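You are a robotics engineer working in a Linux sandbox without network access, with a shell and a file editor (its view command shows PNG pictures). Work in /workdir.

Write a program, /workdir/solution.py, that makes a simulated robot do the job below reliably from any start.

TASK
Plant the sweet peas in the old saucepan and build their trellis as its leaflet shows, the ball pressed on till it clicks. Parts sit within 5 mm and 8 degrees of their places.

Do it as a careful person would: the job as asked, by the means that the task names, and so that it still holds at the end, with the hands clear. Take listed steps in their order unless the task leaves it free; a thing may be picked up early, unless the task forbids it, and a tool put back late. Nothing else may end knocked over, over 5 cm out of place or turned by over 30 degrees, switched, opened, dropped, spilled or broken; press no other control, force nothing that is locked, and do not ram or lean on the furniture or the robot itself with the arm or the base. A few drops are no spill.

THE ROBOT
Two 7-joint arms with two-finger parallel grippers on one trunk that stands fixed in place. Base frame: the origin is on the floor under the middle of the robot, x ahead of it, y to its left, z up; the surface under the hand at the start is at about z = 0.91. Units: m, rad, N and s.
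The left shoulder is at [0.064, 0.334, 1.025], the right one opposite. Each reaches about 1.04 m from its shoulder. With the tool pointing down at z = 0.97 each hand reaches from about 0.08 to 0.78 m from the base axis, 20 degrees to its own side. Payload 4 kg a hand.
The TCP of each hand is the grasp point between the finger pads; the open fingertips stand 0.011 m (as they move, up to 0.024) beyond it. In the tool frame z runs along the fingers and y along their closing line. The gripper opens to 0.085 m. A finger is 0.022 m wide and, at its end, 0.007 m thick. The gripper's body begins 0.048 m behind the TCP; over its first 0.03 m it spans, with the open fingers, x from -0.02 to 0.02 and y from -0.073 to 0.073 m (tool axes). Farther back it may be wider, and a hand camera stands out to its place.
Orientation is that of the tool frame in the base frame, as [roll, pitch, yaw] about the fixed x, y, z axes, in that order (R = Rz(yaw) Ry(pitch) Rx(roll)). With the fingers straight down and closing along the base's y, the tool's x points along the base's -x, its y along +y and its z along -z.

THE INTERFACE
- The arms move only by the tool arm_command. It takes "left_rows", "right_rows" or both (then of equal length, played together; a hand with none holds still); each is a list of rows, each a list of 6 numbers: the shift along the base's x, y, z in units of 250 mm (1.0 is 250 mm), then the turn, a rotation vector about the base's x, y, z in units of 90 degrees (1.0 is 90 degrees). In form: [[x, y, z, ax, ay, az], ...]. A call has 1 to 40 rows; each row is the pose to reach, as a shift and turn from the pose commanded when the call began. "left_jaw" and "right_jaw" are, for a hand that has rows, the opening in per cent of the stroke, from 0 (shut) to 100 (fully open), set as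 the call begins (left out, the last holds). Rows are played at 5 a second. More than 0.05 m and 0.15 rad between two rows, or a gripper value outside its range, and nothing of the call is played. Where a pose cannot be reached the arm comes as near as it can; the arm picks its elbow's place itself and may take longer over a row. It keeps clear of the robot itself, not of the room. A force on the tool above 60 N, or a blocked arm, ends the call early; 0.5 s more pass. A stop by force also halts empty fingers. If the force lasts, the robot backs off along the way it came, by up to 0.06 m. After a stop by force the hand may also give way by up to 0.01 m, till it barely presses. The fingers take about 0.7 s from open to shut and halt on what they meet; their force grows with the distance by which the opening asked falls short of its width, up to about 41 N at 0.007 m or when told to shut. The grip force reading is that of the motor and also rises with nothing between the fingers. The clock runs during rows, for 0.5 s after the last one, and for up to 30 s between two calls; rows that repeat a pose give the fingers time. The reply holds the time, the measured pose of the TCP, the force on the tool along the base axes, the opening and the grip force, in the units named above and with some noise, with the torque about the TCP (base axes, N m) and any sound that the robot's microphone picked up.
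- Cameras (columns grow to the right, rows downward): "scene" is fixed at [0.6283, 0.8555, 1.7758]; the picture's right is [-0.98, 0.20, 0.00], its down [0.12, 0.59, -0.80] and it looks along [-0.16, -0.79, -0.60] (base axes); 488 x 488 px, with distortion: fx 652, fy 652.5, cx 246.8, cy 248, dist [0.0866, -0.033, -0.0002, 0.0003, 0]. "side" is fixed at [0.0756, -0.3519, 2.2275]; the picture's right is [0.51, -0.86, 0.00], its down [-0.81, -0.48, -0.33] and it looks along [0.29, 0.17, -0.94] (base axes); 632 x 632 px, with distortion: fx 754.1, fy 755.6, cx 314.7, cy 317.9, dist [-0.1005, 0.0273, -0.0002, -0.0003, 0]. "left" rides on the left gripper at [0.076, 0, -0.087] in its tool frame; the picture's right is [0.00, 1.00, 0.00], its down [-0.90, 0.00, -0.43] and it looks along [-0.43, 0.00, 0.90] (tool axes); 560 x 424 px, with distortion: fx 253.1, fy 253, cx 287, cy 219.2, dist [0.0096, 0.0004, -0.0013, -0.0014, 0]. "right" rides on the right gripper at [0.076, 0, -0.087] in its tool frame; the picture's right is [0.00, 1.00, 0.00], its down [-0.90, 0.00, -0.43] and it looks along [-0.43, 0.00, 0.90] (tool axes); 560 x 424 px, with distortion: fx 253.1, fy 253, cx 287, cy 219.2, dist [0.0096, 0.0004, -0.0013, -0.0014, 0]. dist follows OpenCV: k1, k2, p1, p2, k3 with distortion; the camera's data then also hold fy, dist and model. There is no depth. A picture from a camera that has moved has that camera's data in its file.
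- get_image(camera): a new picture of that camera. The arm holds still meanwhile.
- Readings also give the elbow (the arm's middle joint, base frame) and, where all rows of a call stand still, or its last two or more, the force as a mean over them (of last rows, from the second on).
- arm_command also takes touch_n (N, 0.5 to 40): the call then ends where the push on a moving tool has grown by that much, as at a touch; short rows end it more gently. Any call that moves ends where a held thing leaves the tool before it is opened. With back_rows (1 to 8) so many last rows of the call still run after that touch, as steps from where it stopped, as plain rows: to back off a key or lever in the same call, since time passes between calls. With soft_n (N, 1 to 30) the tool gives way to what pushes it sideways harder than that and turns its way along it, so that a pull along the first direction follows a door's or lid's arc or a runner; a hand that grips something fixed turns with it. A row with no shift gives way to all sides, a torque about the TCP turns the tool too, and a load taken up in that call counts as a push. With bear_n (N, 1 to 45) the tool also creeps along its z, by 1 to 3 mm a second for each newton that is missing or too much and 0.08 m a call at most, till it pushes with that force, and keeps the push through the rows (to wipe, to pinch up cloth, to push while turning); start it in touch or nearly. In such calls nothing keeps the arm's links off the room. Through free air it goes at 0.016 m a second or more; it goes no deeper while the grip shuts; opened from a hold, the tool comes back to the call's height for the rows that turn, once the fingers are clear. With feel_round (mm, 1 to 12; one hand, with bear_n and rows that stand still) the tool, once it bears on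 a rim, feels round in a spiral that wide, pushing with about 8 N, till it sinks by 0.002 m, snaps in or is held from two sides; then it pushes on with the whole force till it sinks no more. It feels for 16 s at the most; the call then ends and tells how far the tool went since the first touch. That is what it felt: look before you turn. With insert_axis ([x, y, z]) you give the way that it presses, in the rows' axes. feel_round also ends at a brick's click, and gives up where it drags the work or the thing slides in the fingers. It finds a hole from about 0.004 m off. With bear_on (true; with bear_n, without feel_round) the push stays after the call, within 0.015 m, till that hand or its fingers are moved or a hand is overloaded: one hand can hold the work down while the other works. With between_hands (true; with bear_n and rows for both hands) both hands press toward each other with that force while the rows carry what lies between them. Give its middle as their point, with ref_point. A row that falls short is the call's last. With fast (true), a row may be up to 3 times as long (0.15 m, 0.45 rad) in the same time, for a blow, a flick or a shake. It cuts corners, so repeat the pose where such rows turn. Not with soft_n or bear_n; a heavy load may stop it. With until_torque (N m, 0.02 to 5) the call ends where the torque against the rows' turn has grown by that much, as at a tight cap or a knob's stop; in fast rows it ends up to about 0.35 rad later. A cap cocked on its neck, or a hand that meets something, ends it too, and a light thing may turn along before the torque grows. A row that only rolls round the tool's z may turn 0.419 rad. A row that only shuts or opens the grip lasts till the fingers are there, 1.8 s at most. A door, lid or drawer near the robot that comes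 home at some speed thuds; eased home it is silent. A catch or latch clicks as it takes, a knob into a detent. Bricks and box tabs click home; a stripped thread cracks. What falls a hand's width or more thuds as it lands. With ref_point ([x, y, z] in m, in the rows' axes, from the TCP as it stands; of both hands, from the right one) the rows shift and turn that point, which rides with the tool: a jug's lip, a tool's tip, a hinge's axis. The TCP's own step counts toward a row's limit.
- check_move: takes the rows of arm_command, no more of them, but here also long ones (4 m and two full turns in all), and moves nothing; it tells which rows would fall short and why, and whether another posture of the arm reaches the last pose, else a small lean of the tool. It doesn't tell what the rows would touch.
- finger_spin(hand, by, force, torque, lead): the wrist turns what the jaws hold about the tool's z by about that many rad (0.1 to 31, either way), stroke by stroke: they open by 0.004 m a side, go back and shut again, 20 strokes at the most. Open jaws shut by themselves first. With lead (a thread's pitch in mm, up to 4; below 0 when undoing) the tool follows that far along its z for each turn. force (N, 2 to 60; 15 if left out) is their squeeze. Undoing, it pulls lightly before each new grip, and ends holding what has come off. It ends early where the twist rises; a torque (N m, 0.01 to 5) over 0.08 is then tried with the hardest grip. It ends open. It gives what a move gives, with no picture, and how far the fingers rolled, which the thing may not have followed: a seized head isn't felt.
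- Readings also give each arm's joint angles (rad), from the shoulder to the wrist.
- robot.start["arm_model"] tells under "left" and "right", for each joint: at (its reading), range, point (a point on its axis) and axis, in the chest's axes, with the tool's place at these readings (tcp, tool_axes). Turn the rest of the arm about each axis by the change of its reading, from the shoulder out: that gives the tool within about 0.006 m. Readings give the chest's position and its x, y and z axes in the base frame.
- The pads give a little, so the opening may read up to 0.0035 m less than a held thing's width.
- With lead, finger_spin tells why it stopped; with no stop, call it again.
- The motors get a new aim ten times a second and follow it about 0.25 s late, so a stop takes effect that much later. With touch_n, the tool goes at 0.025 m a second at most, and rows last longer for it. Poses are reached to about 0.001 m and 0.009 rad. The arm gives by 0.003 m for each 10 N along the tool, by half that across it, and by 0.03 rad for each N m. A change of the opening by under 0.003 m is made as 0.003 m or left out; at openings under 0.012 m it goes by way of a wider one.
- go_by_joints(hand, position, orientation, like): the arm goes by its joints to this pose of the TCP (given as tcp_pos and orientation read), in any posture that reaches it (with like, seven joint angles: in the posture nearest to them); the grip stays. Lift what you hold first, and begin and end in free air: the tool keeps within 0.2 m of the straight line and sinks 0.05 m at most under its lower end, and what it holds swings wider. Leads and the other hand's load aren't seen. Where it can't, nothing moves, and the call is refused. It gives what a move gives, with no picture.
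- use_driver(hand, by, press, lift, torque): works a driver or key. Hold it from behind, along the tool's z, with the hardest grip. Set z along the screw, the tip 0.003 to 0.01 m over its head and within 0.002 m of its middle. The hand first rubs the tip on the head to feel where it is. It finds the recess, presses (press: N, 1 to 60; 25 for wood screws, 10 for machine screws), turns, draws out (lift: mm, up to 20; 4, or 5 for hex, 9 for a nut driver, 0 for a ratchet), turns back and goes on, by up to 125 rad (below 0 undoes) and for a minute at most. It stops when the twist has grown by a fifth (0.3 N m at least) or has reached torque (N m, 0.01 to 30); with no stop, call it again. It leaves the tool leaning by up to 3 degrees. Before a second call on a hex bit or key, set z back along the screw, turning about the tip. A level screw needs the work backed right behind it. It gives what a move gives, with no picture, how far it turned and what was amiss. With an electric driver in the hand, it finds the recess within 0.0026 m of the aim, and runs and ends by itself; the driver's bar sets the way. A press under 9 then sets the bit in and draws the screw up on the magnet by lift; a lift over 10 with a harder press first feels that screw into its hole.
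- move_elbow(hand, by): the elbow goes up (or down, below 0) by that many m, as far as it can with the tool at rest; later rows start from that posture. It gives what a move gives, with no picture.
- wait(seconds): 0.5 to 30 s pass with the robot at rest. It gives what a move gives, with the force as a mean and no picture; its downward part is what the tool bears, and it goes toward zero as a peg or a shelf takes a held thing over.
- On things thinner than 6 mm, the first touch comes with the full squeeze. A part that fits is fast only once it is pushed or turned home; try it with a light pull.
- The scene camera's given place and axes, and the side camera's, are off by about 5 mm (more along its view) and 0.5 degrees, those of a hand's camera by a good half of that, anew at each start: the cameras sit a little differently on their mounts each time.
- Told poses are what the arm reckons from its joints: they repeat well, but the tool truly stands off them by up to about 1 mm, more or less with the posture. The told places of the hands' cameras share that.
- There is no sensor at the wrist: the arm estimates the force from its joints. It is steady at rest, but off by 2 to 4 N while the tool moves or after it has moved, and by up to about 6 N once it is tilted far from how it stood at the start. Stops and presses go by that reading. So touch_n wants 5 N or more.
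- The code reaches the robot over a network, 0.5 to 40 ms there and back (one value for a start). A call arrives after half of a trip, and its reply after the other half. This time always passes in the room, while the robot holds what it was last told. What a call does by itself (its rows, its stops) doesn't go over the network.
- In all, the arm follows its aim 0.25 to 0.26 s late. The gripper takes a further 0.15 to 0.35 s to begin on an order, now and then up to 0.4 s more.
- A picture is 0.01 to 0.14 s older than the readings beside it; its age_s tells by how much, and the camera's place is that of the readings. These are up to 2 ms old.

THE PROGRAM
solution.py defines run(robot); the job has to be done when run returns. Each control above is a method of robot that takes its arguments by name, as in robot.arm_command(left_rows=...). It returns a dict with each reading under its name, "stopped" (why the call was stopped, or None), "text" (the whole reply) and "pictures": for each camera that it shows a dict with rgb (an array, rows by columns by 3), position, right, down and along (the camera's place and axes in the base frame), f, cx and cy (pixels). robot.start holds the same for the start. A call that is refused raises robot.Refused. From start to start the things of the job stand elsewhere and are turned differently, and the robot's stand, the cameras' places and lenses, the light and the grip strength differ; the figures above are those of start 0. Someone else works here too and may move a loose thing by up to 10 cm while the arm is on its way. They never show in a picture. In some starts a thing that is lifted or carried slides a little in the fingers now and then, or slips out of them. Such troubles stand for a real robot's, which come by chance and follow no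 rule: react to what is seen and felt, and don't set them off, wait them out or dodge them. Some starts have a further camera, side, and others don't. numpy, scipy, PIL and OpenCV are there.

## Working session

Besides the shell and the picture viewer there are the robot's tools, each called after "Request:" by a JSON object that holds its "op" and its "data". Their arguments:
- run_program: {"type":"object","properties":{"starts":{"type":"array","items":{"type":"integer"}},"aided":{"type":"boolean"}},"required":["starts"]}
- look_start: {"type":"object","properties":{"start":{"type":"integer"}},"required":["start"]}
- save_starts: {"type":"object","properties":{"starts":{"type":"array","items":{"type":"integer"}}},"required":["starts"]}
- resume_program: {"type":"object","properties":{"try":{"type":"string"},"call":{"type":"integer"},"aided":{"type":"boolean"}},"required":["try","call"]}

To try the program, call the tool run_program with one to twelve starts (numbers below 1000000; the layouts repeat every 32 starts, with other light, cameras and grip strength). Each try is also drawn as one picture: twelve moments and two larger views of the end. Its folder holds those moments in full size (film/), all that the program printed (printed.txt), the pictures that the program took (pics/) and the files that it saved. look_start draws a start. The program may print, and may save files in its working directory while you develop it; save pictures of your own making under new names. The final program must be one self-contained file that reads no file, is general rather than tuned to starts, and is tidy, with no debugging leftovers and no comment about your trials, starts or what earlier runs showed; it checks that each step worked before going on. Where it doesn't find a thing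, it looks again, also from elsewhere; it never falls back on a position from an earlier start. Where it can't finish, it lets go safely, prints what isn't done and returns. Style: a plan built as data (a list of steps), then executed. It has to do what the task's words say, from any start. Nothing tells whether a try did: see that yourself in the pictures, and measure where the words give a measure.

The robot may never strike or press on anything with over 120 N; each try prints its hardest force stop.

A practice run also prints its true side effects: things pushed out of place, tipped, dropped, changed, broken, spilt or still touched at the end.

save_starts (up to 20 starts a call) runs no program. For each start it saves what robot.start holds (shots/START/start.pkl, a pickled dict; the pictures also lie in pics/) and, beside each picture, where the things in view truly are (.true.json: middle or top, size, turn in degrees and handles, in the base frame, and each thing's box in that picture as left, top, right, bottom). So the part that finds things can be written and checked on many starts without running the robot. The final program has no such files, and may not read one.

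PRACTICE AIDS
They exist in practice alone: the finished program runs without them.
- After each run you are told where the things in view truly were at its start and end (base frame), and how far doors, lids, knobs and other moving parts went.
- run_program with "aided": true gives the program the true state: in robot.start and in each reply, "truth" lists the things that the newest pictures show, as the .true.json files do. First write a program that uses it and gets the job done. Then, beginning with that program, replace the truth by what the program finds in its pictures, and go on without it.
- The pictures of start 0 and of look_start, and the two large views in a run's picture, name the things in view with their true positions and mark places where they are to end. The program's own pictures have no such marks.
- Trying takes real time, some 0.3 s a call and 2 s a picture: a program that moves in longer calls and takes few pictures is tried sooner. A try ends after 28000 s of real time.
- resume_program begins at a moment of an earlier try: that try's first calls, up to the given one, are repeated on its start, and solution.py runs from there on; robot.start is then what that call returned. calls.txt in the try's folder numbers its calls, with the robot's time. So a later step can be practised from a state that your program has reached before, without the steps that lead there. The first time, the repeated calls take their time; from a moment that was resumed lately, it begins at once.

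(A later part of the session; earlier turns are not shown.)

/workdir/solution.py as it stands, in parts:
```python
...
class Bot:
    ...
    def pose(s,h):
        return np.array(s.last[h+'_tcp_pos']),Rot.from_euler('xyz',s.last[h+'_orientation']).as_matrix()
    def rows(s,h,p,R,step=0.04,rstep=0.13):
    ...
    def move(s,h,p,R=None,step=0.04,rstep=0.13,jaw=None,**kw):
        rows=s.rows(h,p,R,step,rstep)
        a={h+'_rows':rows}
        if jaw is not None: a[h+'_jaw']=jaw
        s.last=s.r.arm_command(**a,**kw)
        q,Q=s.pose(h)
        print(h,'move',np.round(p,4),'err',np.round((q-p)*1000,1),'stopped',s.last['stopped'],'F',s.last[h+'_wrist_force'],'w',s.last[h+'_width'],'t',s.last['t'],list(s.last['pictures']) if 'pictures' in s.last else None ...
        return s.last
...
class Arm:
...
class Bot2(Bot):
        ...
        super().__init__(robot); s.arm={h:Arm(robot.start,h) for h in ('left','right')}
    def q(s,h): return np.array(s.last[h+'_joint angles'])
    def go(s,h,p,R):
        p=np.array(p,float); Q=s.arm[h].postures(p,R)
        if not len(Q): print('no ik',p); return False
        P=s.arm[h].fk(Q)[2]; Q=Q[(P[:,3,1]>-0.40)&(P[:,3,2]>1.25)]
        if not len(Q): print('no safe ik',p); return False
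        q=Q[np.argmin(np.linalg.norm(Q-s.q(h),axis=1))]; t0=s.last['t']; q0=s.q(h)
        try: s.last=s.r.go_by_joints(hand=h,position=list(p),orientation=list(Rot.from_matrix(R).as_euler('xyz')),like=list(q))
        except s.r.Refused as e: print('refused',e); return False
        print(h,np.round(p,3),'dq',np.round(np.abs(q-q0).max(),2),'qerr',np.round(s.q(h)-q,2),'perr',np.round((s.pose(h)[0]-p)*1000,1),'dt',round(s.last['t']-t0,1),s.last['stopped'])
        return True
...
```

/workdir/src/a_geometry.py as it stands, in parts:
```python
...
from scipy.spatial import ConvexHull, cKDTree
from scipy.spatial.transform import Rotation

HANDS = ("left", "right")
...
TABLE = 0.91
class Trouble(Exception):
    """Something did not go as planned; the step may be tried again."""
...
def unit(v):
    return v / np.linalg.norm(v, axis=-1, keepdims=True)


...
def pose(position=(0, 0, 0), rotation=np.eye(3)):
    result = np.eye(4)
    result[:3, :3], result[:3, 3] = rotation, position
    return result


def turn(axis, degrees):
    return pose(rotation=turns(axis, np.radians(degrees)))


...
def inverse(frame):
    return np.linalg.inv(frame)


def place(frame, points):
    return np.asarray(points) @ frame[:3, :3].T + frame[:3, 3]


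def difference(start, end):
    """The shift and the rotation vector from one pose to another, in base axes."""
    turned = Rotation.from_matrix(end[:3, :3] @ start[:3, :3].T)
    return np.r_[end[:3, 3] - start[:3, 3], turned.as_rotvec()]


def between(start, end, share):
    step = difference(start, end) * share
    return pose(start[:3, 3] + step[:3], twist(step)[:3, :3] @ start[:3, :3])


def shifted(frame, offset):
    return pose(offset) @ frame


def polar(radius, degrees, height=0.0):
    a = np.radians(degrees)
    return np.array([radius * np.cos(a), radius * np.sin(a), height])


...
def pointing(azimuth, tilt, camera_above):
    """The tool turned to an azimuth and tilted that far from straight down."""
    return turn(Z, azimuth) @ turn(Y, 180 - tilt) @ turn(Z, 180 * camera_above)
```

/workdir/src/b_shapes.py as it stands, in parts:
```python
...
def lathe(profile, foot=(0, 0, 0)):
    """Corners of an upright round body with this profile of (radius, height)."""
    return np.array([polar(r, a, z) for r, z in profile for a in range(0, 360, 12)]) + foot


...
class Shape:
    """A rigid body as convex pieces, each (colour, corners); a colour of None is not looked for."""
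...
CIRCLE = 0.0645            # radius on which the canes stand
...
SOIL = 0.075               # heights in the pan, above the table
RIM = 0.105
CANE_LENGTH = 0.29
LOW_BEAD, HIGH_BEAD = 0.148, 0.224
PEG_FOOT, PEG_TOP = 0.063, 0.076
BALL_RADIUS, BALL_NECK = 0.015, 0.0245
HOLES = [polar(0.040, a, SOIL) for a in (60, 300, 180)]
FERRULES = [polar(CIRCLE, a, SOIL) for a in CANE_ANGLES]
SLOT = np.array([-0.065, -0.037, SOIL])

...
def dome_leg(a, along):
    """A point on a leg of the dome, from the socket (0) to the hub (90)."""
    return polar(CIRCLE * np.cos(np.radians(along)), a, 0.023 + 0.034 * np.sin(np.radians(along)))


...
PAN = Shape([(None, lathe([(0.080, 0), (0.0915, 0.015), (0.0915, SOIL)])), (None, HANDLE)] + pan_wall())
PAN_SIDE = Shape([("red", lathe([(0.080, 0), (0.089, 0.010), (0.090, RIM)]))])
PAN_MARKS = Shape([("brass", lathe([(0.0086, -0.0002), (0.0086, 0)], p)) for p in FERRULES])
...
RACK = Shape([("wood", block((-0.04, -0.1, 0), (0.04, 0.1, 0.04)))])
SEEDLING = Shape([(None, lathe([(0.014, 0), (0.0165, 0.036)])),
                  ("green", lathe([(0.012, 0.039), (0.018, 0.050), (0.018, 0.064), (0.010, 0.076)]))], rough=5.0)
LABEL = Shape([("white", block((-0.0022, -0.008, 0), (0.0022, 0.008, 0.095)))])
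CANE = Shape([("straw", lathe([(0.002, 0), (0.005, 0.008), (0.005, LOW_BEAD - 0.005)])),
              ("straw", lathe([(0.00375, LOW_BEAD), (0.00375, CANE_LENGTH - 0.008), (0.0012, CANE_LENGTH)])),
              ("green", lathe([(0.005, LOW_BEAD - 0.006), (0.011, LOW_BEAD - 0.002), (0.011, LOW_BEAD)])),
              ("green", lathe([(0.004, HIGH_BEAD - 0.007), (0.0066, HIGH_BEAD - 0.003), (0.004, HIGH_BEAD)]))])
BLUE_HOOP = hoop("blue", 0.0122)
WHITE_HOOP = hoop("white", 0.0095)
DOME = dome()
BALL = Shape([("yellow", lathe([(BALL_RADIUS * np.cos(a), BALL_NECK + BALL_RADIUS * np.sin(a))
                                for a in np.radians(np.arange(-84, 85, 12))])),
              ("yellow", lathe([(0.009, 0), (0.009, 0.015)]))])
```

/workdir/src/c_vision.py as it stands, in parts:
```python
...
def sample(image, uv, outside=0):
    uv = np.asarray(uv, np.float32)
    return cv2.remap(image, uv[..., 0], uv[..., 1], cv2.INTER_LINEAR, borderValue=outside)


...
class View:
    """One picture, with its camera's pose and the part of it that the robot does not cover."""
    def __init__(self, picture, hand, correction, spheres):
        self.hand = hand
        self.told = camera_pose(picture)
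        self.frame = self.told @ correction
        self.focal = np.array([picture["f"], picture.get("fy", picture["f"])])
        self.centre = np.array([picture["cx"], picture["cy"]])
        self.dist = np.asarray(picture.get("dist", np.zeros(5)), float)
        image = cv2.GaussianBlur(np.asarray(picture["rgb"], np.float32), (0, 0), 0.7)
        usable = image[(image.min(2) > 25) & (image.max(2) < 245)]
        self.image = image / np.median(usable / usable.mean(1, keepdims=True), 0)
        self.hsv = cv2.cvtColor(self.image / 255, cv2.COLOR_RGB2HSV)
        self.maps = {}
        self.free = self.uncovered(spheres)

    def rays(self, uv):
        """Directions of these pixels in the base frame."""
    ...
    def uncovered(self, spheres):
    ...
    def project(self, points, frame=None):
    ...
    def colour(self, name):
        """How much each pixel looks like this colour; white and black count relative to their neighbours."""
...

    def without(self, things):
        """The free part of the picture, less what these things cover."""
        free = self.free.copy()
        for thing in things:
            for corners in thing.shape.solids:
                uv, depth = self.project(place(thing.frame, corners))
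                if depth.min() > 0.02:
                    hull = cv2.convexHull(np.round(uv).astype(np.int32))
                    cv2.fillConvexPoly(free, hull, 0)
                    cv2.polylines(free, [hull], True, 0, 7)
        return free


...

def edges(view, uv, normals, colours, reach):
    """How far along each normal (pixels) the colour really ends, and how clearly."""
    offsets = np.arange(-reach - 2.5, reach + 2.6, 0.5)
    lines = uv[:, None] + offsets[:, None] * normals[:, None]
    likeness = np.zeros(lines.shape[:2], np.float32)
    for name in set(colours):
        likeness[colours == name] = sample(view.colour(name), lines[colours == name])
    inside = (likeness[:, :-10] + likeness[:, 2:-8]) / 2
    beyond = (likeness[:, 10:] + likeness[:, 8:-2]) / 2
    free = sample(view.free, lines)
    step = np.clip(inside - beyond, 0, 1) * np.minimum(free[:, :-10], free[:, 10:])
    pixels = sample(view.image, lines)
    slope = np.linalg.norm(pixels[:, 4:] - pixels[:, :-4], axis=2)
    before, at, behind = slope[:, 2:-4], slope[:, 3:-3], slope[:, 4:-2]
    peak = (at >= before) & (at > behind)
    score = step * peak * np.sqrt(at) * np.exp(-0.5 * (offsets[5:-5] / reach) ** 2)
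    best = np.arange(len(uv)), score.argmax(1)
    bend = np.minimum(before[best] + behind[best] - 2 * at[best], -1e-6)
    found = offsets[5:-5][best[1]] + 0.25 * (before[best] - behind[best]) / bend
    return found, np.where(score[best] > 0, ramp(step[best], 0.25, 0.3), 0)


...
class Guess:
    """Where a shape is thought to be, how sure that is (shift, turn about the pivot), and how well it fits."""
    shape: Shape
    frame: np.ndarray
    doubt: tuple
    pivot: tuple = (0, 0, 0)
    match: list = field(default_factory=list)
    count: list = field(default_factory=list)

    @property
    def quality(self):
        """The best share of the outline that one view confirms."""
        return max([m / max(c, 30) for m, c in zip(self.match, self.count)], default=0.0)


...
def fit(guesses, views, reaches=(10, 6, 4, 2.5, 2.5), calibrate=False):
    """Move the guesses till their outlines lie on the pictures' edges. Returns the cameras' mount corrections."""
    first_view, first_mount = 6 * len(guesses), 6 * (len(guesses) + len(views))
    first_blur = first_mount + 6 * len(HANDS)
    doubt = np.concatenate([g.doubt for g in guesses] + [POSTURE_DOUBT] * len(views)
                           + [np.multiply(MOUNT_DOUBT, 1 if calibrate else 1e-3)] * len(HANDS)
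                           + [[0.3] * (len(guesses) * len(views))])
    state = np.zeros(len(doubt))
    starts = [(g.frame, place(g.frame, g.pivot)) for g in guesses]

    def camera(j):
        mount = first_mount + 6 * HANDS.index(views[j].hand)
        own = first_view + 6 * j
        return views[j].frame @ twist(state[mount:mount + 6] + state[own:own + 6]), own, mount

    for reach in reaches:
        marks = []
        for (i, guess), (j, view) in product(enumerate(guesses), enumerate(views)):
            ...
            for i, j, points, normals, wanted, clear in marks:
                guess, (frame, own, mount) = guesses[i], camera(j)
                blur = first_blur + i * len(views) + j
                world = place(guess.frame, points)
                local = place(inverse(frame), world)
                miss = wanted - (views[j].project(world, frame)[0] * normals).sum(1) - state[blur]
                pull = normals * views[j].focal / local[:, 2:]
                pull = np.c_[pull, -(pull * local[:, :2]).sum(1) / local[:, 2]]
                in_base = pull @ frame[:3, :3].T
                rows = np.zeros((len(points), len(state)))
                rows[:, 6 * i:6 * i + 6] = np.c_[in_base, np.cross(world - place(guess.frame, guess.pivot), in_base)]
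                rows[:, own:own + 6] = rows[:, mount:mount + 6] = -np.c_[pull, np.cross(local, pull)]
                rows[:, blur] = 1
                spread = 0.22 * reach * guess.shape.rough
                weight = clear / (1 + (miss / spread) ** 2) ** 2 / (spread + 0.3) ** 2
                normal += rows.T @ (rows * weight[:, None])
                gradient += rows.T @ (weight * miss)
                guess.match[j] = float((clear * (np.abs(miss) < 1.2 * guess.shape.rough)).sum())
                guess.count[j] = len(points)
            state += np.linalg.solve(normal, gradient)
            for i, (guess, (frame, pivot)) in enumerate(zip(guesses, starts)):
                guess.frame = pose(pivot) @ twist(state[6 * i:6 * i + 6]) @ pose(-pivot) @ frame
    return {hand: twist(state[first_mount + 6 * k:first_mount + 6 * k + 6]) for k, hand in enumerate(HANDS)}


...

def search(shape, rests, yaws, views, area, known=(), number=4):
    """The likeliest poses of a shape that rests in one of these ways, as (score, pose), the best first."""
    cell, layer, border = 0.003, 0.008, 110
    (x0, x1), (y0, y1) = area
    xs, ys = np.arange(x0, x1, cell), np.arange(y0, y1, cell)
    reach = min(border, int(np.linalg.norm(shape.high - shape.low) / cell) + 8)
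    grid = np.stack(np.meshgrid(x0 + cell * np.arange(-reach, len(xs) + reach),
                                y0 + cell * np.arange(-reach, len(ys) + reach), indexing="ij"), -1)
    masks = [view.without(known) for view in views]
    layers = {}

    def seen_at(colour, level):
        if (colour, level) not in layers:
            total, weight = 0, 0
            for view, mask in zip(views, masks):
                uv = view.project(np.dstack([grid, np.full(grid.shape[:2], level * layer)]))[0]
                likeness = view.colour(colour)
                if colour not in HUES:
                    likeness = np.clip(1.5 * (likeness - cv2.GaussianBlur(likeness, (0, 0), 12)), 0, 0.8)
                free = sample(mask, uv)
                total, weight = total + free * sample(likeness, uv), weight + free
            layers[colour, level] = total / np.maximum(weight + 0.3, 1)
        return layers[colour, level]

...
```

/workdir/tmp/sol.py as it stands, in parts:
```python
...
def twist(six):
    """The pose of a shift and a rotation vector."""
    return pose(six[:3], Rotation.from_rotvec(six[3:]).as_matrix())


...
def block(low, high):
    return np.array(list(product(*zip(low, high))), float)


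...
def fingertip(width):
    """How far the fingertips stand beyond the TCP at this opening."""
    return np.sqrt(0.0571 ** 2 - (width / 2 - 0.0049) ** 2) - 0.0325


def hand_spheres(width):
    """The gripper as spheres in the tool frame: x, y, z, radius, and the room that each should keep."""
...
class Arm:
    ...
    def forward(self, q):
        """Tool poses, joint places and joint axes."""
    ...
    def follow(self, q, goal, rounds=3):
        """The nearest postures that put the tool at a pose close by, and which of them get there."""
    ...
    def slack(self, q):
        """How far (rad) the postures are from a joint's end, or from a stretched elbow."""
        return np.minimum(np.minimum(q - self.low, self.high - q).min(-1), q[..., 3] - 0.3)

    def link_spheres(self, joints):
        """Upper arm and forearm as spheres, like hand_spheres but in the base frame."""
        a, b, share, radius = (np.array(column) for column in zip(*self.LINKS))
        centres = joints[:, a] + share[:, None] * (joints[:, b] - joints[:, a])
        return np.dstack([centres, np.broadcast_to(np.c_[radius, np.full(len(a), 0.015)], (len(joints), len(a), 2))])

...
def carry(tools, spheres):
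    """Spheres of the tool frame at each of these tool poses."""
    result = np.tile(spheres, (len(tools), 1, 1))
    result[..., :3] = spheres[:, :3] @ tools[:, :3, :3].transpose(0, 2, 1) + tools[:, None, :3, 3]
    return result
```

View /workdir/tmp/a.png

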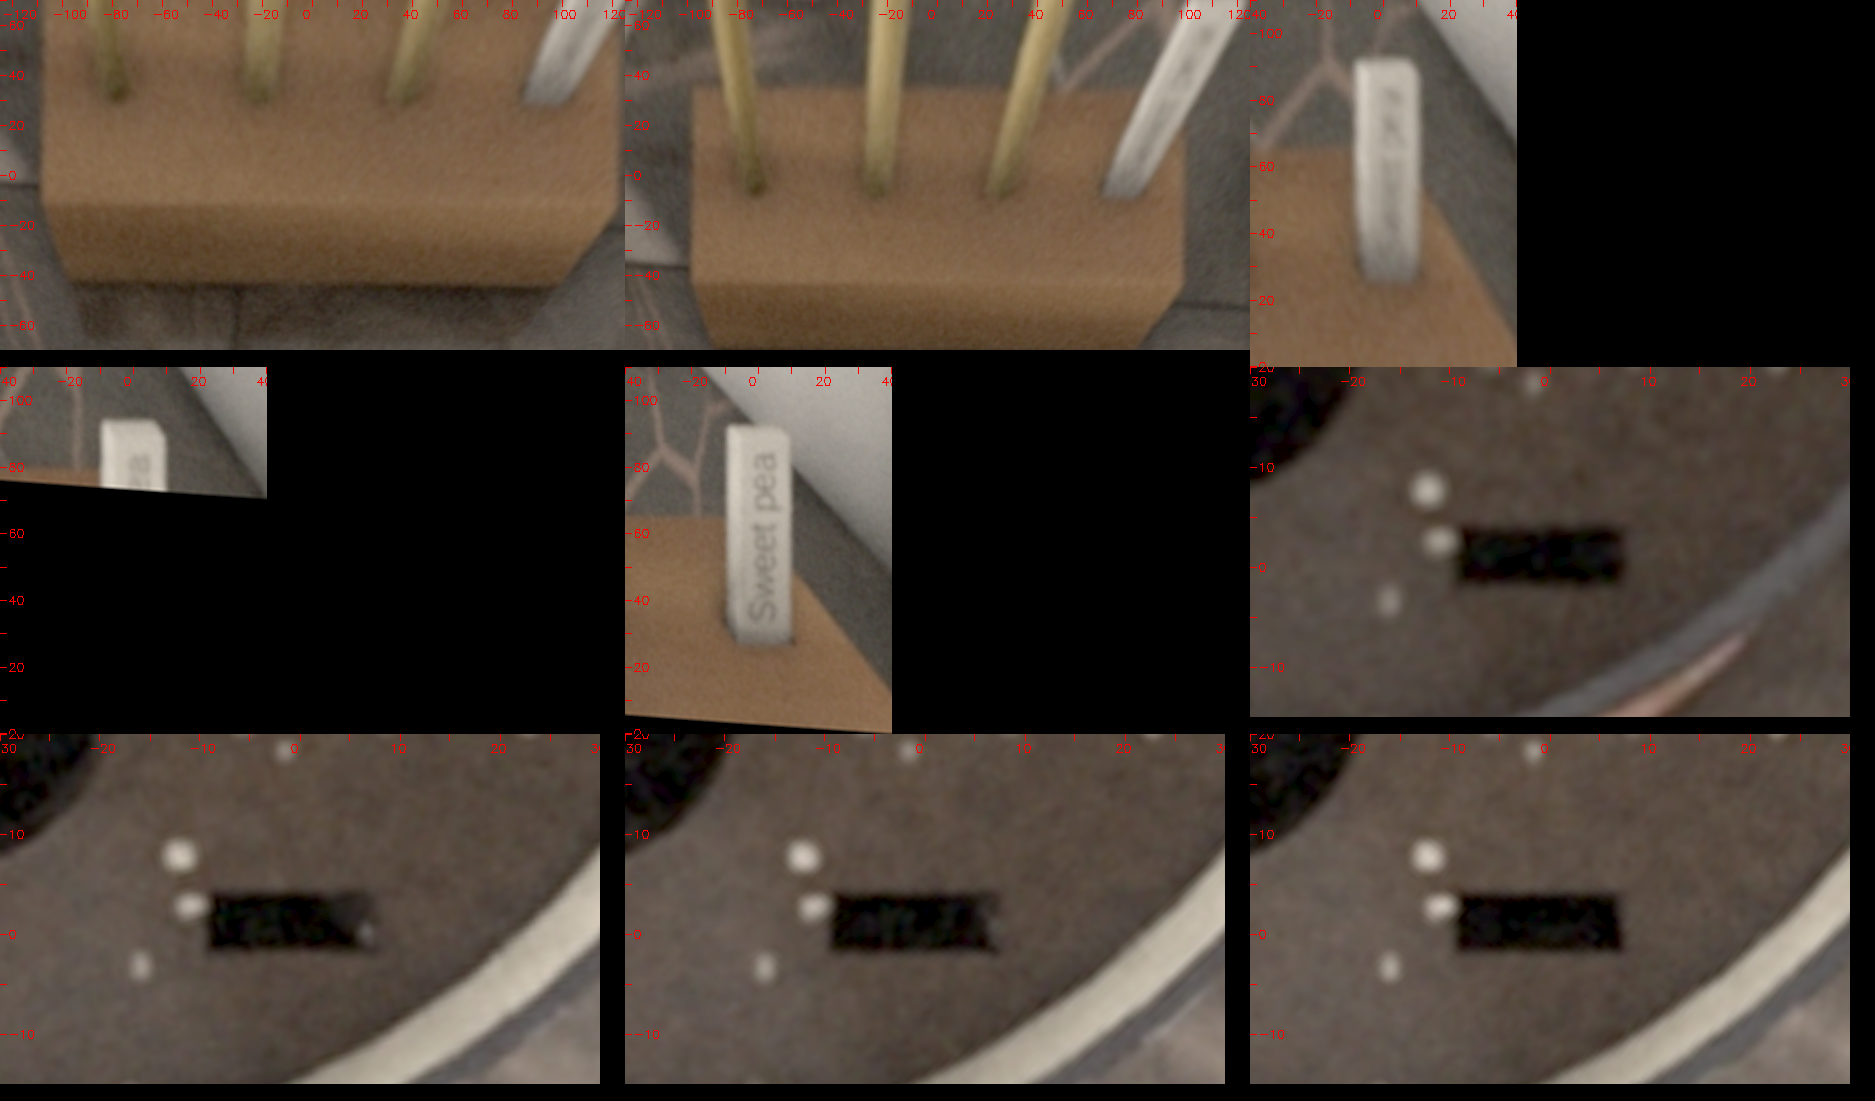

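```bash
cd /workdir; cat > src/e_room.py <<'E'


# ---------------------------------------------------------------- the room

FAR = 0.04                 # gaps wider than this count as this
MAST = [(0, 0, z, 0.05, 0.02) for z in np.arange(0.8, 1.9, 0.06)]


class Room:
    """What the arms have to keep off: the table, the wall, the leaflet's stand and the things."""

    def __init__(self):
        self.things = []
        self.floor = TABLE + CANE_LENGTH + 0.02
        self.wall, self.back = -0.5, 0.62

    def measure(self, views):
        """Find where the dark table ends at the wall on the right and at the leaflet ahead."""
        def border(points):
            bright = seen = 0
            for view in views:
                uv = view.project(points)[0]
                free = sample(view.free, uv)
                bright, seen = bright + free * sample(view.colour("white"), uv), seen + free
            profile = np.array([np.median(b[s > 0.5] / s[s > 0.5]) if s.max() > 0.5 else np.nan
                                for b, s in zip(bright, seen)])
            windows = np.lib.stride_tricks.sliding_window_view(profile, 16)
            rise = np.nan_to_num(np.median(windows[:, 8:], 1) - windows[:, :8].mean(1))
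            if rise.max() < 0.3:
                raise Trouble("the table's edges are not in sight")
            return points[np.argmax(rise > 0.9 * rise.max()) + 8, 0]

        ys, xs = np.meshgrid(np.arange(-0.35, -0.8, -0.004), np.arange(0.32, 0.6, 0.01), indexing="ij")
        self.wall = border(np.dstack([xs, ys, np.full(xs.shape, TABLE)]))[1] - 0.012
        xs, ys = np.meshgrid(np.arange(0.5, 0.85, 0.004), np.arange(-0.25, 0.03, 0.01), indexing="ij")
        self.back = border(np.dstack([xs, ys, np.full(xs.shape, TABLE)]))[0] - 0.004

    def gaps(self, spheres, ignore=()):
        """The room to spare for each sphere of each set."""
        centres, need = spheres[..., :3], spheres[..., 3] + spheres[..., 4]
        x, y, z = np.moveaxis(centres, -1, 0)
        ahead = (self.back + np.minimum(0.55 * (z - TABLE), 0.19) - x) * 0.87
        gaps = np.minimum(np.minimum(np.minimum(y - self.wall, ahead), np.where(x > 0.2, z - self.floor, 1)) - need, FAR)
        low, high = (centres - need[..., None]).min((0, 1)), (centres + need[..., None]).max((0, 1))
        for thing in self.things:
            if thing in ignore or thing.frame is None:
                continue
            corners = place(thing.frame, block(thing.shape.low, thing.shape.high))
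            first, last = corners.min(0) - FAR, corners.max(0) + FAR
            if (first < high).all() and (last > low).all():
                near = (z < last[2] + need) & (y > first[1] - need) & (y < last[1] + need) \
                    & (x > first[0] - need) & (x < last[0] + need)
                if near.any():
                    distance = thing.shape.tree.query(place(inverse(thing.frame), centres[near]),
                                                      distance_upper_bound=FAR + need[near].max())[0]
                    gaps[near] = np.minimum(gaps[near], distance - need[near])
        return gaps

    def gap(self, spheres, ignore=()):
        return self.gaps(spheres, ignore).min(-1)

    def in_sight(self, eye, points, spheres, ignore=()):
        """Which points nothing hides from an eye: neither a thing nor these spheres."""
        length = np.linalg.norm(eye - points, axis=1)
        along = np.minimum(np.arange(0.016, 0.3, 0.005), length[:, None])
        rays = points[:, None] + along[..., None] * unit(eye - points)[:, None]
        clear = self.gap(np.dstack([rays, np.full((*along.shape, 2), (0.003, 0))]), ignore) > 0
        offsets = spheres[:, :3] - points[:, None]
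        nearest = np.clip(np.einsum("nmk,nk->nm", offsets, unit(eye - points)), 0, length[:, None])
        passing = np.linalg.norm(offsets - nearest[..., None] * unit(eye - points)[:, None], axis=2)
        return clear & (passing > spheres[:, 3] + 0.002).all(1)


def apart(spheres, others):
    """The least room to spare between each set of spheres and some other spheres."""
    others = np.asarray(others)
    distance = cdist(spheres[..., :3].reshape(-1, 3), others[:, :3]) - others[:, 3] - others[:, 4]
    return (distance.min(1).reshape(spheres.shape[:-1]) - spheres[..., 3] - spheres[..., 4]).min(-1)
E
cat > src/f_mover.py <<'E'


# ---------------------------------------------------------------- moving

STROKE = 0.085
CAMERA = np.array([0.076, 0, -0.087])
LEVERS = np.array([0.7, 0.8, 0.55, 0.6, 0.3, 0.33, 0.12])    # how far each joint swings the hand, per rad
MARGIN = 0.01                                                # kept to spare on free paths
HAND_BULK = np.array([(0, 0, z, 0.046, 0.008) for z in (-0.12, -0.17, -0.22, -0.27)]
                     + [(0, y, z, r, 0.008) for z, r in ((-0.065, 0.04), (-0.012, 0.034)) for y in (-0.036, 0.036)]
                     + [(0.072, 0, -0.1, 0.034, 0.008), (0.055, 0, -0.155, 0.052, 0.008)])
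NO_LOAD = np.zeros((0, 5))


def other(hand):
    return HANDS[hand == "left"]


def travel(a, b):
    return np.linalg.norm((a - b) * (LEVERS + 0.2), axis=-1)


def load_spheres(shape, in_tool):
    points = place(in_tool, shape.sparse)
    return np.c_[points, np.full((len(points), 2), (0.004, 0))]


def along(tools, spacing):
    """Tool poses on the straight ways between these, no farther apart than the spacing."""
    result = [tools[0]]
    for a, b in zip(tools, tools[1:]):
        count = int(np.linalg.norm(difference(a, b) * (1, 1, 1, 0.2, 0.2, 0.2)) / spacing) + 1
        result += [between(a, b, (k + 1) / count) for k in range(count)]
    return np.array(result)


class Mover:
    """The robot's readings, cameras and moves."""

    def __init__(self, robot, room):
        self.robot, self.room, self.readings = robot, room, robot.start
        self.arms = {hand: Arm(robot.start, hand) for hand in HANDS}
        self.mounts = {hand: np.eye(4) for hand in HANDS}
        self.loads = {hand: NO_LOAD for hand in HANDS}
        self.random = np.random.default_rng(0)

    def tool(self, hand):
        rotation = Rotation.from_euler("xyz", self.readings[hand + "_orientation"]).as_matrix()
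        return pose(self.readings[hand + "_tcp_pos"], rotation)

    def posture(self, hand):
        return np.array(self.readings[hand + "_joint angles"])

    def width(self, hand):
        return float(np.clip(self.readings[hand + "_width"], 0, STROKE))

    def body(self, hand):
        return self.arms[hand].spheres(self.posture(hand)[None], hand_spheres(self.width(hand)))[0]

    def bulk(self, hand, postures=None):
        """The arm as a few large spheres, now or in each of these postures."""
        postures = self.posture(hand)[None] if postures is None else postures
        return self.arms[hand].spheres(postures, np.vstack([HAND_BULK, self.loads[hand][::6] + (0, 0, 0, 0.01, 0)]))

    def view(self, hand):
        picture = self.robot.get_image(camera=hand)["pictures"][hand]
        return View(picture, hand, self.mounts[hand], np.vstack([self.body(h) for h in HANDS]))

    def call(self, control, **arguments):
        try:
            self.readings = getattr(self.robot, control)(**arguments)
        except self.robot.Refused as refusal:
            raise Trouble(f"the robot refused a move: {refusal}") from refusal
        return self.readings["stopped"]

    def jaw(self, hand, width):
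        opening = float(np.clip(100 * width / STROKE, 0, 100))
        return self.call("arm_command", **{hand + "_rows": [[0.0] * 6], hand + "_jaw": opening})

    def line(self, hand, goal, speed=0.1, **options):
        """Move straight; returns why the move was stopped, if it was."""
        step = difference(self.tool(hand), goal)
        count = int(min(max(np.linalg.norm(step[:3]) / (0.2 * speed), np.linalg.norm(step[3:]) / 0.1), 39)) + 1
        rows = np.outer(np.arange(1, count + 1) / count, step / np.repeat([0.25, np.pi / 2], 3))
        return self.call("arm_command", **{hand + "_rows": rows.tolist()}, **options)

    def routes(self, hand, tools, margin=0.0):
        """Arm postures along straight moves through these tool poses: (postures, room to spare)."""
        arm = self.arms[hand]
        tools = along(tools, 0.04)
        route = arm.postures(tools[0])[:, None]
        for tool in tools[1:]:
            if len(route):
                q, reached = arm.follow(route[:, -1], tool)
                route = np.concatenate([route, q[:, None]], 1)[reached & (arm.slack(q) > 0.05)]
        if not len(route):
            return route, np.zeros(0)
        links = arm.link_spheres(arm.forward(route.reshape(-1, 7))[1])
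        spare = np.minimum(self.room.gap(links), apart(links, MAST)).reshape(route.shape[:2]).min(1)
        keep = spare > margin
        return route[keep], np.minimum(spare, 0.15 * arm.slack(route).min(1))[keep]

    def path(self, hand, goal):
        """Postures from here to a goal, with free and straight ways between them in joint space."""
        arm, start = self.arms[hand], self.posture(hand)
        at_tool = np.vstack([hand_spheres(self.width(hand)), self.loads[hand]])
        others = np.vstack([self.bulk(other(hand))[0], MAST])

        def spare(postures):
            spheres = arm.spheres(postures, at_tool)
            lowest = (spheres[..., 2] - spheres[..., 3])[:, len(arm.LINKS):].min(1)
            return np.c_[self.room.gap(spheres), apart(self.bulk(hand, postures), others), lowest - TABLE - 0.1]

        least = np.minimum(spare(np.array([start, goal])).min(0) - (0.002, 0.002, 0.01), MARGIN)

        def free(a, b):
            postures = np.linspace(a, b, int(np.abs(b - a) @ LEVERS / 0.025) + 2)
            return all((spare(postures[k::4]) > least).all() for k in (2, 0, 1, 3) if k < len(postures))

        if free(start, goal):
            return [start, goal]
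        trees = [[[start]], [[goal]]]
        for attempt in range(500):
            spread = 0.25 + attempt / 300
            aim = start + self.random.random() * (goal - start) + self.random.normal(0, spread, 7) * (1 - LEVERS / 2)
            aim = np.clip(aim, arm.low + 0.06, arm.high - 0.06)
            grown = []
            for tree in trees:
                branch = min(tree, key=lambda b: travel(b[-1], aim))
                for share in (1, 0.4, 0.15):
                    step = branch[-1] + share * (aim - branch[-1])
                    if (spare(step[None]) > least).all() and free(branch[-1], step):
                        tree.append(branch + [step])
                        grown += [tree[-1]] * (share == 1)
                        break
            if len(grown) == 2:
                return self.shorten(grown[0] + grown[1][-2::-1], free)
        return None

    @staticmethod
    def shorten(path, free):
        short = [0]
        while short[-1] < len(path) - 1:
            short.append(next(k for k in range(len(path) - 1, short[-1], -1)
                              if k == short[-1] + 1 or free(path[short[-1]], path[k])))
        path = [path[k] for k in short]
        for _, k in product(range(2), range(1, len(path) - 1)):
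            for share in (0.5, 0.25):
                nearer = path[k] + share * ((path[k - 1] + path[k + 1]) / 2 - path[k])
                if free(path[k - 1], nearer) and free(nearer, path[k + 1]):
                    path[k] = nearer
                    break
        return path

    def swing(self, hand, start, goal):
        """Go by the joints, in pieces that keep the tool near a straight line."""
        tools = self.arms[hand].forward(np.linspace(start, goal, 17))[0]
        points = tools[:, :3, 3]
        if np.linalg.norm(points - np.linspace(points[0], points[-1], 17), axis=1).max() > 0.12 \
                or points[:, 2].min() < points[[0, -1], 2].min() - 0.03 or np.abs(goal - start).max() > 2.6:
            self.swing(hand, start, (start + goal) / 2)
            self.swing(hand, (start + goal) / 2, goal)
        elif np.abs(goal - start).max() > 0.003:
            orientation = Rotation.from_matrix(tools[-1, :3, :3]).as_euler("xyz")
            stopped = self.call("go_by_joints", hand=hand, position=points[-1].tolist(),
                                orientation=orientation.tolist(), like=goal.tolist())
            if stopped:
                raise Trouble(f"the {hand} arm was stopped: {stopped}")

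    def go(self, hand, route, may_ask=True):
        """Go to the first posture of a route; the other arm makes way for all of it."""
        sweep = np.vstack(self.bulk(hand, route))
        if apart(self.bulk(other(hand)), sweep) < MARGIN and may_ask:
            self.make_way(other(hand), sweep)
        path = self.path(hand, route[0])
        if path is None and may_ask:
            self.make_way(other(hand), np.vstack(self.bulk(hand, np.linspace(self.posture(hand), route[0], 6))))
            path = self.path(hand, route[0])
        if path is None:
            raise Trouble(f"no free way for the {hand} arm")
        for start, goal in zip(path, path[1:]):
            self.swing(hand, start, goal)

    def take_up(self, hand, options, sweep=NO_LOAD, may_ask=False):
        """Go to one of these (cost, tool pose), the cheapest with the way there counted in."""
        at_tool = np.vstack([hand_spheres(self.width(hand)), self.loads[hand]])
        others = np.vstack([MAST, sweep] + ([] if may_ask else [self.bulk(other(hand))[0]]))
        found, count = [], 0
        for cost, tool in options:
            if apart(carry(tool[None], HAND_BULK), others) > MARGIN \
                    and self.room.gap(carry(tool[None], at_tool)) > 1.5 * MARGIN:
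                routes, spare = self.routes(hand, [tool], MARGIN)
                if len(routes):
                    clear = apart(self.bulk(hand, routes[:, 0]), others)
                    costs = cost + travel(routes[:, 0], self.posture(hand)) - 20 * np.minimum(spare, clear)
                    if clear.max() > 1.5 * MARGIN:
                        best = np.where(clear > 1.5 * MARGIN, costs, np.inf).argmin()
                        found.append((costs[best], routes[best]))
                        count += 1
            if count == 40:
                break
        for _, route in sorted(found, key=lambda option: option[0])[:3]:
            try:
                return self.go(hand, route, may_ask)
            except Trouble:
                if self.readings["stopped"]:
                    raise
        raise Trouble(f"no free place for the {hand} hand")

    def make_way(self, hand, sweep):
        side = 1 if hand == "left" else -1
        here = self.tool(hand)
        tools = [shifted(pointing(azimuth, tilt, above), (x, side * y, z)) for x, y, z, azimuth, tilt, above
                 in product((0.24, 0.33), (0.2, 0.3, 0.4), (1.12, 1.24, 1.36, 1.48), (-40, 0, 40), (15, 60), (0, 1))]
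        tools += [shifted(here, (-x, side * y, z)) for x, y, z in product((0, 0.06, 0.12), repeat=3)]
        options = [(np.linalg.norm(difference(here, tool) * (2, 2, 2, 0.5, 0.5, 0.5)), tool) for tool in tools]
        self.take_up(hand, sorted(options, key=lambda option: option[0]), sweep + (0, 0, 0, 0.03, 0))

    def watch(self, hand, points, distance, dislike, sweep=NO_LOAD, ignore=(), may_ask=False):
        """A picture of these points from a direction that is little disliked and that nothing blocks."""
        points = np.reshape(points, (-1, 3))
        middle = (points.min(0) + points.max(0)) / 2
        blocking = self.bulk(other(hand))[0, :0 if may_ask else None] if sweep is NO_LOAD else self.body(other(hand))
        here = self.tool(hand)
        options = []
        for azimuth, elevation, farther in product(range(0, 360, 15), (10, 25, 40, 55, 70), (1, 1.3)):
            toward = polar(np.cos(np.radians(elevation)), azimuth, np.sin(np.radians(elevation)))
            eye = middle + farther * distance * toward
            if np.linalg.norm(eye - self.arms[hand].shoulder) > 0.9 or dislike(azimuth, elevation) > 10:
                continue
            hidden = 1 - self.room.in_sight(eye, points, np.vstack([blocking, MAST]), ignore).mean()
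            for roll in range(0, 360, 90):
                tool = pointing(azimuth + 180, 90 - elevation, False) @ turn(Z, roll) @ turn(Y, 10)
                tool = shifted(tool, eye - place(tool, CAMERA))
                cost = dislike(azimuth, elevation) + 8 * hidden + 3 * (farther - 1)
                options.append((cost + 0.3 * np.linalg.norm(difference(here, tool)[3:]), tool))
        self.take_up(hand, sorted(options, key=lambda option: option[0]), sweep, may_ask)
        return self.view(hand)
E
sed -i 's/^from scipy.spatial.transform import Rotation/from scipy.spatial.distance import cdist\nfrom scipy.spatial.transform import Rotation/' src/a_geometry.py
cat runs/004_start8/calls.txt | head -20; sed -n 80,120p solution.py
```

```text
1 2.2 s go_by_joints
2 6.1 s go_by_joints
3 6.1 s get_image
4 7.7 s go_by_joints
5 7.7 s get_image
6 9.7 s go_by_joints
7 9.7 s get_image
8 13.0 s go_by_joints
9 13.0 s get_image
10 14.6 s go_by_joints
11 14.6 s get_image
12 16.4 s go_by_joints
13 16.4 s get_image
14 18.9 s go_by_joints
15 21.0 s go_by_joints
16 21.0 s get_image
17 22.8 s go_by_joints
18 24.1 s go_by_joints
19 33.9 s go_by_joints
20 33.9 s get_image
        p=np.array(p,float); Q=s.arm[h].postures(p,R)
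        if not len(Q): print('no ik',p); return False
        P=s.arm[h].fk(Q)[2]; Q=Q[(P[:,3,1]>-0.40)&(P[:,3,2]>1.25)]
        if not len(Q): print('no safe ik',p); return False
        q=Q[np.argmin(np.linalg.norm(Q-s.q(h),axis=1))]; t0=s.last['t']; q0=s.q(h)
        try: s.last=s.r.go_by_joints(hand=h,position=list(p),orientation=list(Rot.from_matrix(R).as_euler('xyz')),like=list(q))
        except s.r.Refused as e: print('refused',e); return False
        print(h,np.round(p,3),'dq',np.round(np.abs(q-q0).max(),2),'qerr',np.round(s.q(h)-q,2),'perr',np.round((s.pose(h)[0]-p)*1000,1),'dt',round(s.last['t']-t0,1),s.last['stopped'])
        return True
    def look(s,h,target,dist,yaw,pitch,flip=False):
        R=Rz(yaw)@Ry(-pitch)@DOWN@Rz(180*flip)
        a=R@np.array([-0.431,0,0.902])
        if s.go(h,np.array(target)-a*dist-R@np.array([0.076,0,-0.087]),R): s.pic(h)
def run(robot):
    b=Bot2(robot)
    b.go('left',[0.35,0.25,1.2],DOWN); print(b.last['text'])
    # rack at (0.594,-0.33) in start 8; ball (0.354,-0.097)
    b.look('right',[0.592,-0.305,1.08],0.25,0,40)
    b.look('right',[0.592,-0.305,1.17],0.17,0,55)
    b.look('right',[0.592,-0.305,1.09],0.16,0,55)
    b.look('right',[0.592,-0.305,1.02],0.16,0,35)
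    b.look('right',[0.599,-0.405,0.98],0.16,-10,30)
    b.look('right',[0.599,-0.405,0.98],0.18,-25,20)
    b.go('right',[0.4,-0.25,1.15],DOWN)
    b.look('right',[0.354,-0.097,0.925],0.22,0,-10)
    b.go('right',[0.4,-0.2,1.15],DOWN)
    # the right hand, seen by the left
    b.go('right',[0.42,-0.15,1.12],DOWN)
    b.look('left',[0.40,-0.15,1.22],0.28,-90,64.5)
    b.go('right',[0.42,-0.15,1.12],Rz(90)@DOWN); b.pic('left')
    b.move('right',[0.42,-0.15,1.12],jaw=25); b.move('right',[0.42,-0.15,1.12]);b.pic('left'); b.pic('right')
    b.go('right',[0.42,-0.15,1.12],Rz(180)@DOWN); b.pic('left')
    b.go('right',[0.42,-0.15,1.12],Rz(270)@DOWN); b.pic('left')
    b.move('right',[0.42,-0.15,1.12],jaw=0); b.move('right',[0.42,-0.15,1.12]);b.pic('left'); b.pic('right'); print(b.last['text'])
```

```bash
cd /workdir; python - <<'E'
s=open('src/c_vision.py').read()
old=s[s.index("    def without(self"):s.index("def edges(")]
new='''    def heed(self, things):
        """Note how far off these things are at each pixel, for they hide what lies behind them."""
        height, width = np.array(self.free.shape) // 3 + 1
        nearest = np.full((height, width), 9.0, np.float32)
        for thing in things:
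            uv, depth = self.project(place(thing.frame, thing.shape.cloud))
            u, v = np.floor(uv / 3).astype(int).T
            inside = (u >= 0) & (u < width) & (v >= 0) & (v < height)
            np.minimum.at(nearest, (v[inside], u[inside]), depth[inside])
        self.depth = cv2.resize(cv2.erode(nearest, np.ones((3, 3))), None, fx=3, fy=3, interpolation=cv2.INTER_NEAREST)

    def shows(self, uv, depth):
        return sample(self.free, uv) * (sample(self.depth, uv) > np.asarray(depth) - 0.012)


def outline(shape, frame, view, camera):
    """Points on a shape's outline in a view (in the shape's frame), their outward normals and colours."""
    covered = np.zeros(view.free.shape, np.uint8)
    points, normals, colours = [np.zeros((0, 3))], [np.zeros((0, 2))], []
    for colour, corners in shape.pieces:
        uv, depth = view.project(place(frame, corners), camera)
        if depth.min() < 0.02:
            continue
        hull = cv2.convexHull(uv.astype(np.float32), returnPoints=False)[:, 0]
        after = np.roll(hull, -1)
        sides = uv[after] - uv[hull]
        lengths = np.linalg.norm(sides, axis=1) + 1e-9
        marks = np.arange(1.0, lengths.sum(), 2.0)
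        side = np.searchsorted(np.cumsum(lengths), marks)
        share = ((np.cumsum(lengths)[side] - marks) / lengths[side])[:, None]
        points.append(corners[hull[side]] * share + corners[after[side]] * (1 - share))
        normals.append(sides[side, ::-1] * (1, -1) / lengths[side, None])
        colours += [colour] * len(side)
        cv2.fillConvexPoly(covered, np.round(uv[hull] * 16).astype(np.int32), 255, shift=4)
    points, normals, colours = np.vstack(points), np.vstack(normals), np.array(colours)
    if len(points):
        uv, depth = view.project(place(frame, points), camera)
        keep = (sample(covered, [uv + 2.2 * normals])[0] < 40) & (view.shows([uv], [depth])[0] > 0.9)
        points, normals, colours = points[keep], normals[keep], colours[keep]
    return points, normals, colours


'''
s=s.replace(old,new)
s=s.replace("        self.free = self.uncovered(spheres)\n","        self.free = self.uncovered(spheres)\n        self.depth = np.full(self.free.shape, 9.0, np.float32)\n")
s=s.replace('''how sure that is (shift, turn about the pivot), and how well it fits."""''','''how sure that is (shift and turn in a pivot's axes), and how well it fits."""''')
s=s.replace("    pivot: tuple = (0, 0, 0)\n","    pivot: np.ndarray = None\n")
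s=s.replace("    starts = [(g.frame, place(g.frame, g.pivot)) for g in guesses]\n","    starts = [g.frame for g in guesses]\n    pivots = [pose(g.frame[:3, 3]) if g.pivot is None else g.pivot for g in guesses]\n")
s=s.replace("""                in_base = pull @ frame[:3, :3].T
""","""                pivot = pivots[i] @ pose(state[6 * i:6 * i + 3])
                at_pivot = pull @ frame[:3, :3].T @ pivot[:3, :3]
""")
s=s.replace("np.c_[in_base, np.cross(world - place(guess.frame, guess.pivot), in_base)]","np.c_[at_pivot, np.cross(place(inverse(pivot), world), at_pivot)]")
s=s.replace("""            for i, (guess, (frame, pivot)) in enumerate(zip(guesses, starts)):
                guess.frame = pose(pivot) @ twist(state[6 * i:6 * i + 6]) @ pose(-pivot) @ frame
""","""            for i, guess in enumerate(guesses):
                guess.frame = pivots[i] @ twist(state[6 * i:6 * i + 6]) @ inverse(pivots[i]) @ starts[i]
""")
s=s.replace("def search(shape, rests, yaws, views, area, known=(), number=4):","def search(shape, rests, yaws, views, area, number=4):")
s=s.replace("    masks = [view.without(known) for view in views]\n","")
s=s.replace("""            for view, mask in zip(views, masks):
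                uv = view.project(np.dstack([grid, np.full(grid.shape[:2], level * layer)]))[0]
""","""            for view in views:
                uv, depth = view.project(np.dstack([grid, np.full(grid.shape[:2], level * layer)]))
""")
s=s.replace("free = sample(mask, uv)","free = view.shows(uv, depth)")
open('src/c_vision.py','w').write(s)

s=open('src/b_shapes.py').read()
s=s.replace("SLOT = np.array([-0.065, -0.037, SOIL])","SLOT = np.array([-0.0638, -0.036, SOIL])")
old=s[s.index("PAN_SIDE ="):s.index("SEEDLING =")]
new='''SOIL_MARKS = Shape([("brass", lathe([(0.0086, -0.0002), (0.0086, 0)], p)) for p in FERRULES]
                   + [("black", lathe([(0.0183, -0.0002), (0.0183, 0)], p)) for p in HOLES]
                   + [("black", block((-0.0028, -0.0084, -0.0002), (0.0028, 0.0084, 0)) + SLOT)])
RACK = Shape([("wood", block((-0.04, -0.1, 0), (0.04, 0.1, 0.04)))], rough=3.0)
'''
s=s.replace(old,new)
open('src/b_shapes.py','w').write(s)
E
cat > src/g_plan.py <<'E'


# ---------------------------------------------------------------- the plan

@dataclass
class Grip:
    """A way to hold a part: the tool's pose in the part's frame, the opening, and how little it is liked."""
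    tool: np.ndarray
    width: float
    cost: float


def pinch(point, width, depth, cost, azimuth, tilt, camera_above):
    """The grip whose fingertips reach that deep beyond a point of the part."""
    tool = pose(point) @ pointing(azimuth, tilt, camera_above) @ pose((0, 0, depth - fingertip(width)))
    return Grip(tool, width, cost)


def sleeve_grips(width):
    return [pinch(polar(CIRCLE, 0, 0.0125), width, 0.003, abs(tilt - 50) / 15 + 0.5 * (not above), way, tilt, above)
            for way, tilt, above in product((90, -90), (40, 50, 60), (True, False))]


def standing(height=0.0):
    return pose((0, 0, TABLE + height))


def lying(height, middle, tilt=90):
    return standing(height) @ turn(Y, tilt) @ pose((0, 0, -middle))


@dataclass(eq=False)
class Thing:
    name: str
    shape: Shape
    period: int            # degrees after which it is the same again; 0 if it is round
    rests: list            # how it is laid out, then how else it can come to rest
    grips: list = ()
    looks: Shape = None    # what the cameras look for, if not its shape
    frame: np.ndarray = None
    placed: bool = False

    def __post_init__(self):
        self.looks = self.looks or self.shape


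@dataclass
class Step:
    """Put a part at its seat in the pan's frame; it meets its mates at the height of entry above that."""
    part: Thing
    mates: list
    seat: np.ndarray
    entry: float
    drop: float = 0.0      # the fingers let go that far above the seat
    press: float = 0.0     # N with which it is pressed home


def make_plan():
    """The things on the table, and the leaflet's steps."""
    seedling_grips = [pinch((0, 0, 0.03), 0.0325, 0.007, 0, 0, 0, False)] \
        + [pinch((0, 0, 0.031), 0.0325, 0.003, tilt / 15, 0, tilt, above) for tilt, above in product((25, 50), (0, 1))]
    label_grips = [pinch((0, 0, 0.08), 0.016, 0.008, abs(tilt - 35) / 20 + above, way, tilt, above)
                   for way, tilt, above in product((0, 180), (20, 35, 50, 65), (0, 1))]
    cane_grips = [pinch((0, 0, 0.183), 0.008, 0.011, abs(tilt - 55) / 20 + 0.5 * above, 0, tilt, above)
                  for tilt, above in product((45, 60, 75), (0, 1))]
    dome_grips = [pinch(dome_leg(0, 55), 0.007, 0.01, abs(tilt - 45) / 20, 180, tilt, above)
                  for tilt, above in product((30, 45, 60), (0, 1))]
    ball_grips = [pinch((0, 0, BALL_NECK), 0.03, 0.008, abs(tilt - 60) / 30, 0, tilt, above)
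                  for tilt, above in product((45, 60, 75, 90), (0, 1))]

    pan = Thing("saucepan", PAN, 360, [standing()], looks=SOIL_MARKS)
    rack = Thing("rack", RACK, 180, [standing()])
    seedlings = [Thing(f"seedling {n}", SEEDLING, 0, [standing(), lying(0.0165, 0.036, 88)], seedling_grips)
                 for n in (1, 2, 3)]
    label = Thing("label", LABEL, 180, [standing(0.005), lying(0.0022, 0.047)], label_grips)
    canes = [Thing(f"cane {n}", CANE, 0, [standing(0.005), lying(0.011, LOW_BEAD)], cane_grips) for n in (1, 2, 3)]
    blue = Thing("blue hoop", BLUE_HOOP, 120, [standing()], sleeve_grips(0.0244))
    white = Thing("white hoop", WHITE_HOOP, 120, [standing()], sleeve_grips(0.019))
    top = Thing("dome", DOME, 120, [standing()], dome_grips)
    ball = Thing("ball", BALL, 0, [lying(BALL_RADIUS, BALL_NECK, 75), standing()], ball_grips)

    feet = SOIL - FERRULE_DEPTH
    dome_seat = feet + CANE_LENGTH - SOCKET_DEPTH
    steps = [Step(seedling, [pan], pose(hole - HOLE_DEPTH * Z), HOLE_DEPTH, drop=0.016)
             for seedling, hole in zip(seedlings, HOLES)]
    steps += [Step(label, [pan], pose(SLOT - SLOT_DEPTH * Z), SLOT_DEPTH)]
    steps += [Step(cane, [pan], pose(ferrule - FERRULE_DEPTH * Z), FERRULE_DEPTH) for cane, ferrule in zip(canes, FERRULES)]
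    steps += [Step(blue, canes, pose((feet + LOW_BEAD) * Z), CANE_LENGTH - LOW_BEAD),
              Step(white, canes, pose((feet + HIGH_BEAD) * Z), CANE_LENGTH - HIGH_BEAD),
              Step(top, canes, pose(dome_seat * Z), SOCKET_DEPTH),
              Step(ball, [top], pose((dome_seat + PEG_FOOT) * Z), PEG_TOP - PEG_FOOT, press=25)]
    return [pan, rack, *canes, label, blue, white, top, ball, *seedlings], steps
E
python - <<'E'
s=open('/workdir/src/b_shapes.py').read()
s=s.replace("CANE_LENGTH = 0.29\n","HOLE_DEPTH, SLOT_DEPTH, FERRULE_DEPTH, SOCKET_DEPTH = 0.036, 0.035, 0.04, 0.016\nCANE_LENGTH = 0.29\n")
open('/workdir/src/b_shapes.py','w').write(s)
E
```

```text
(no output)
```

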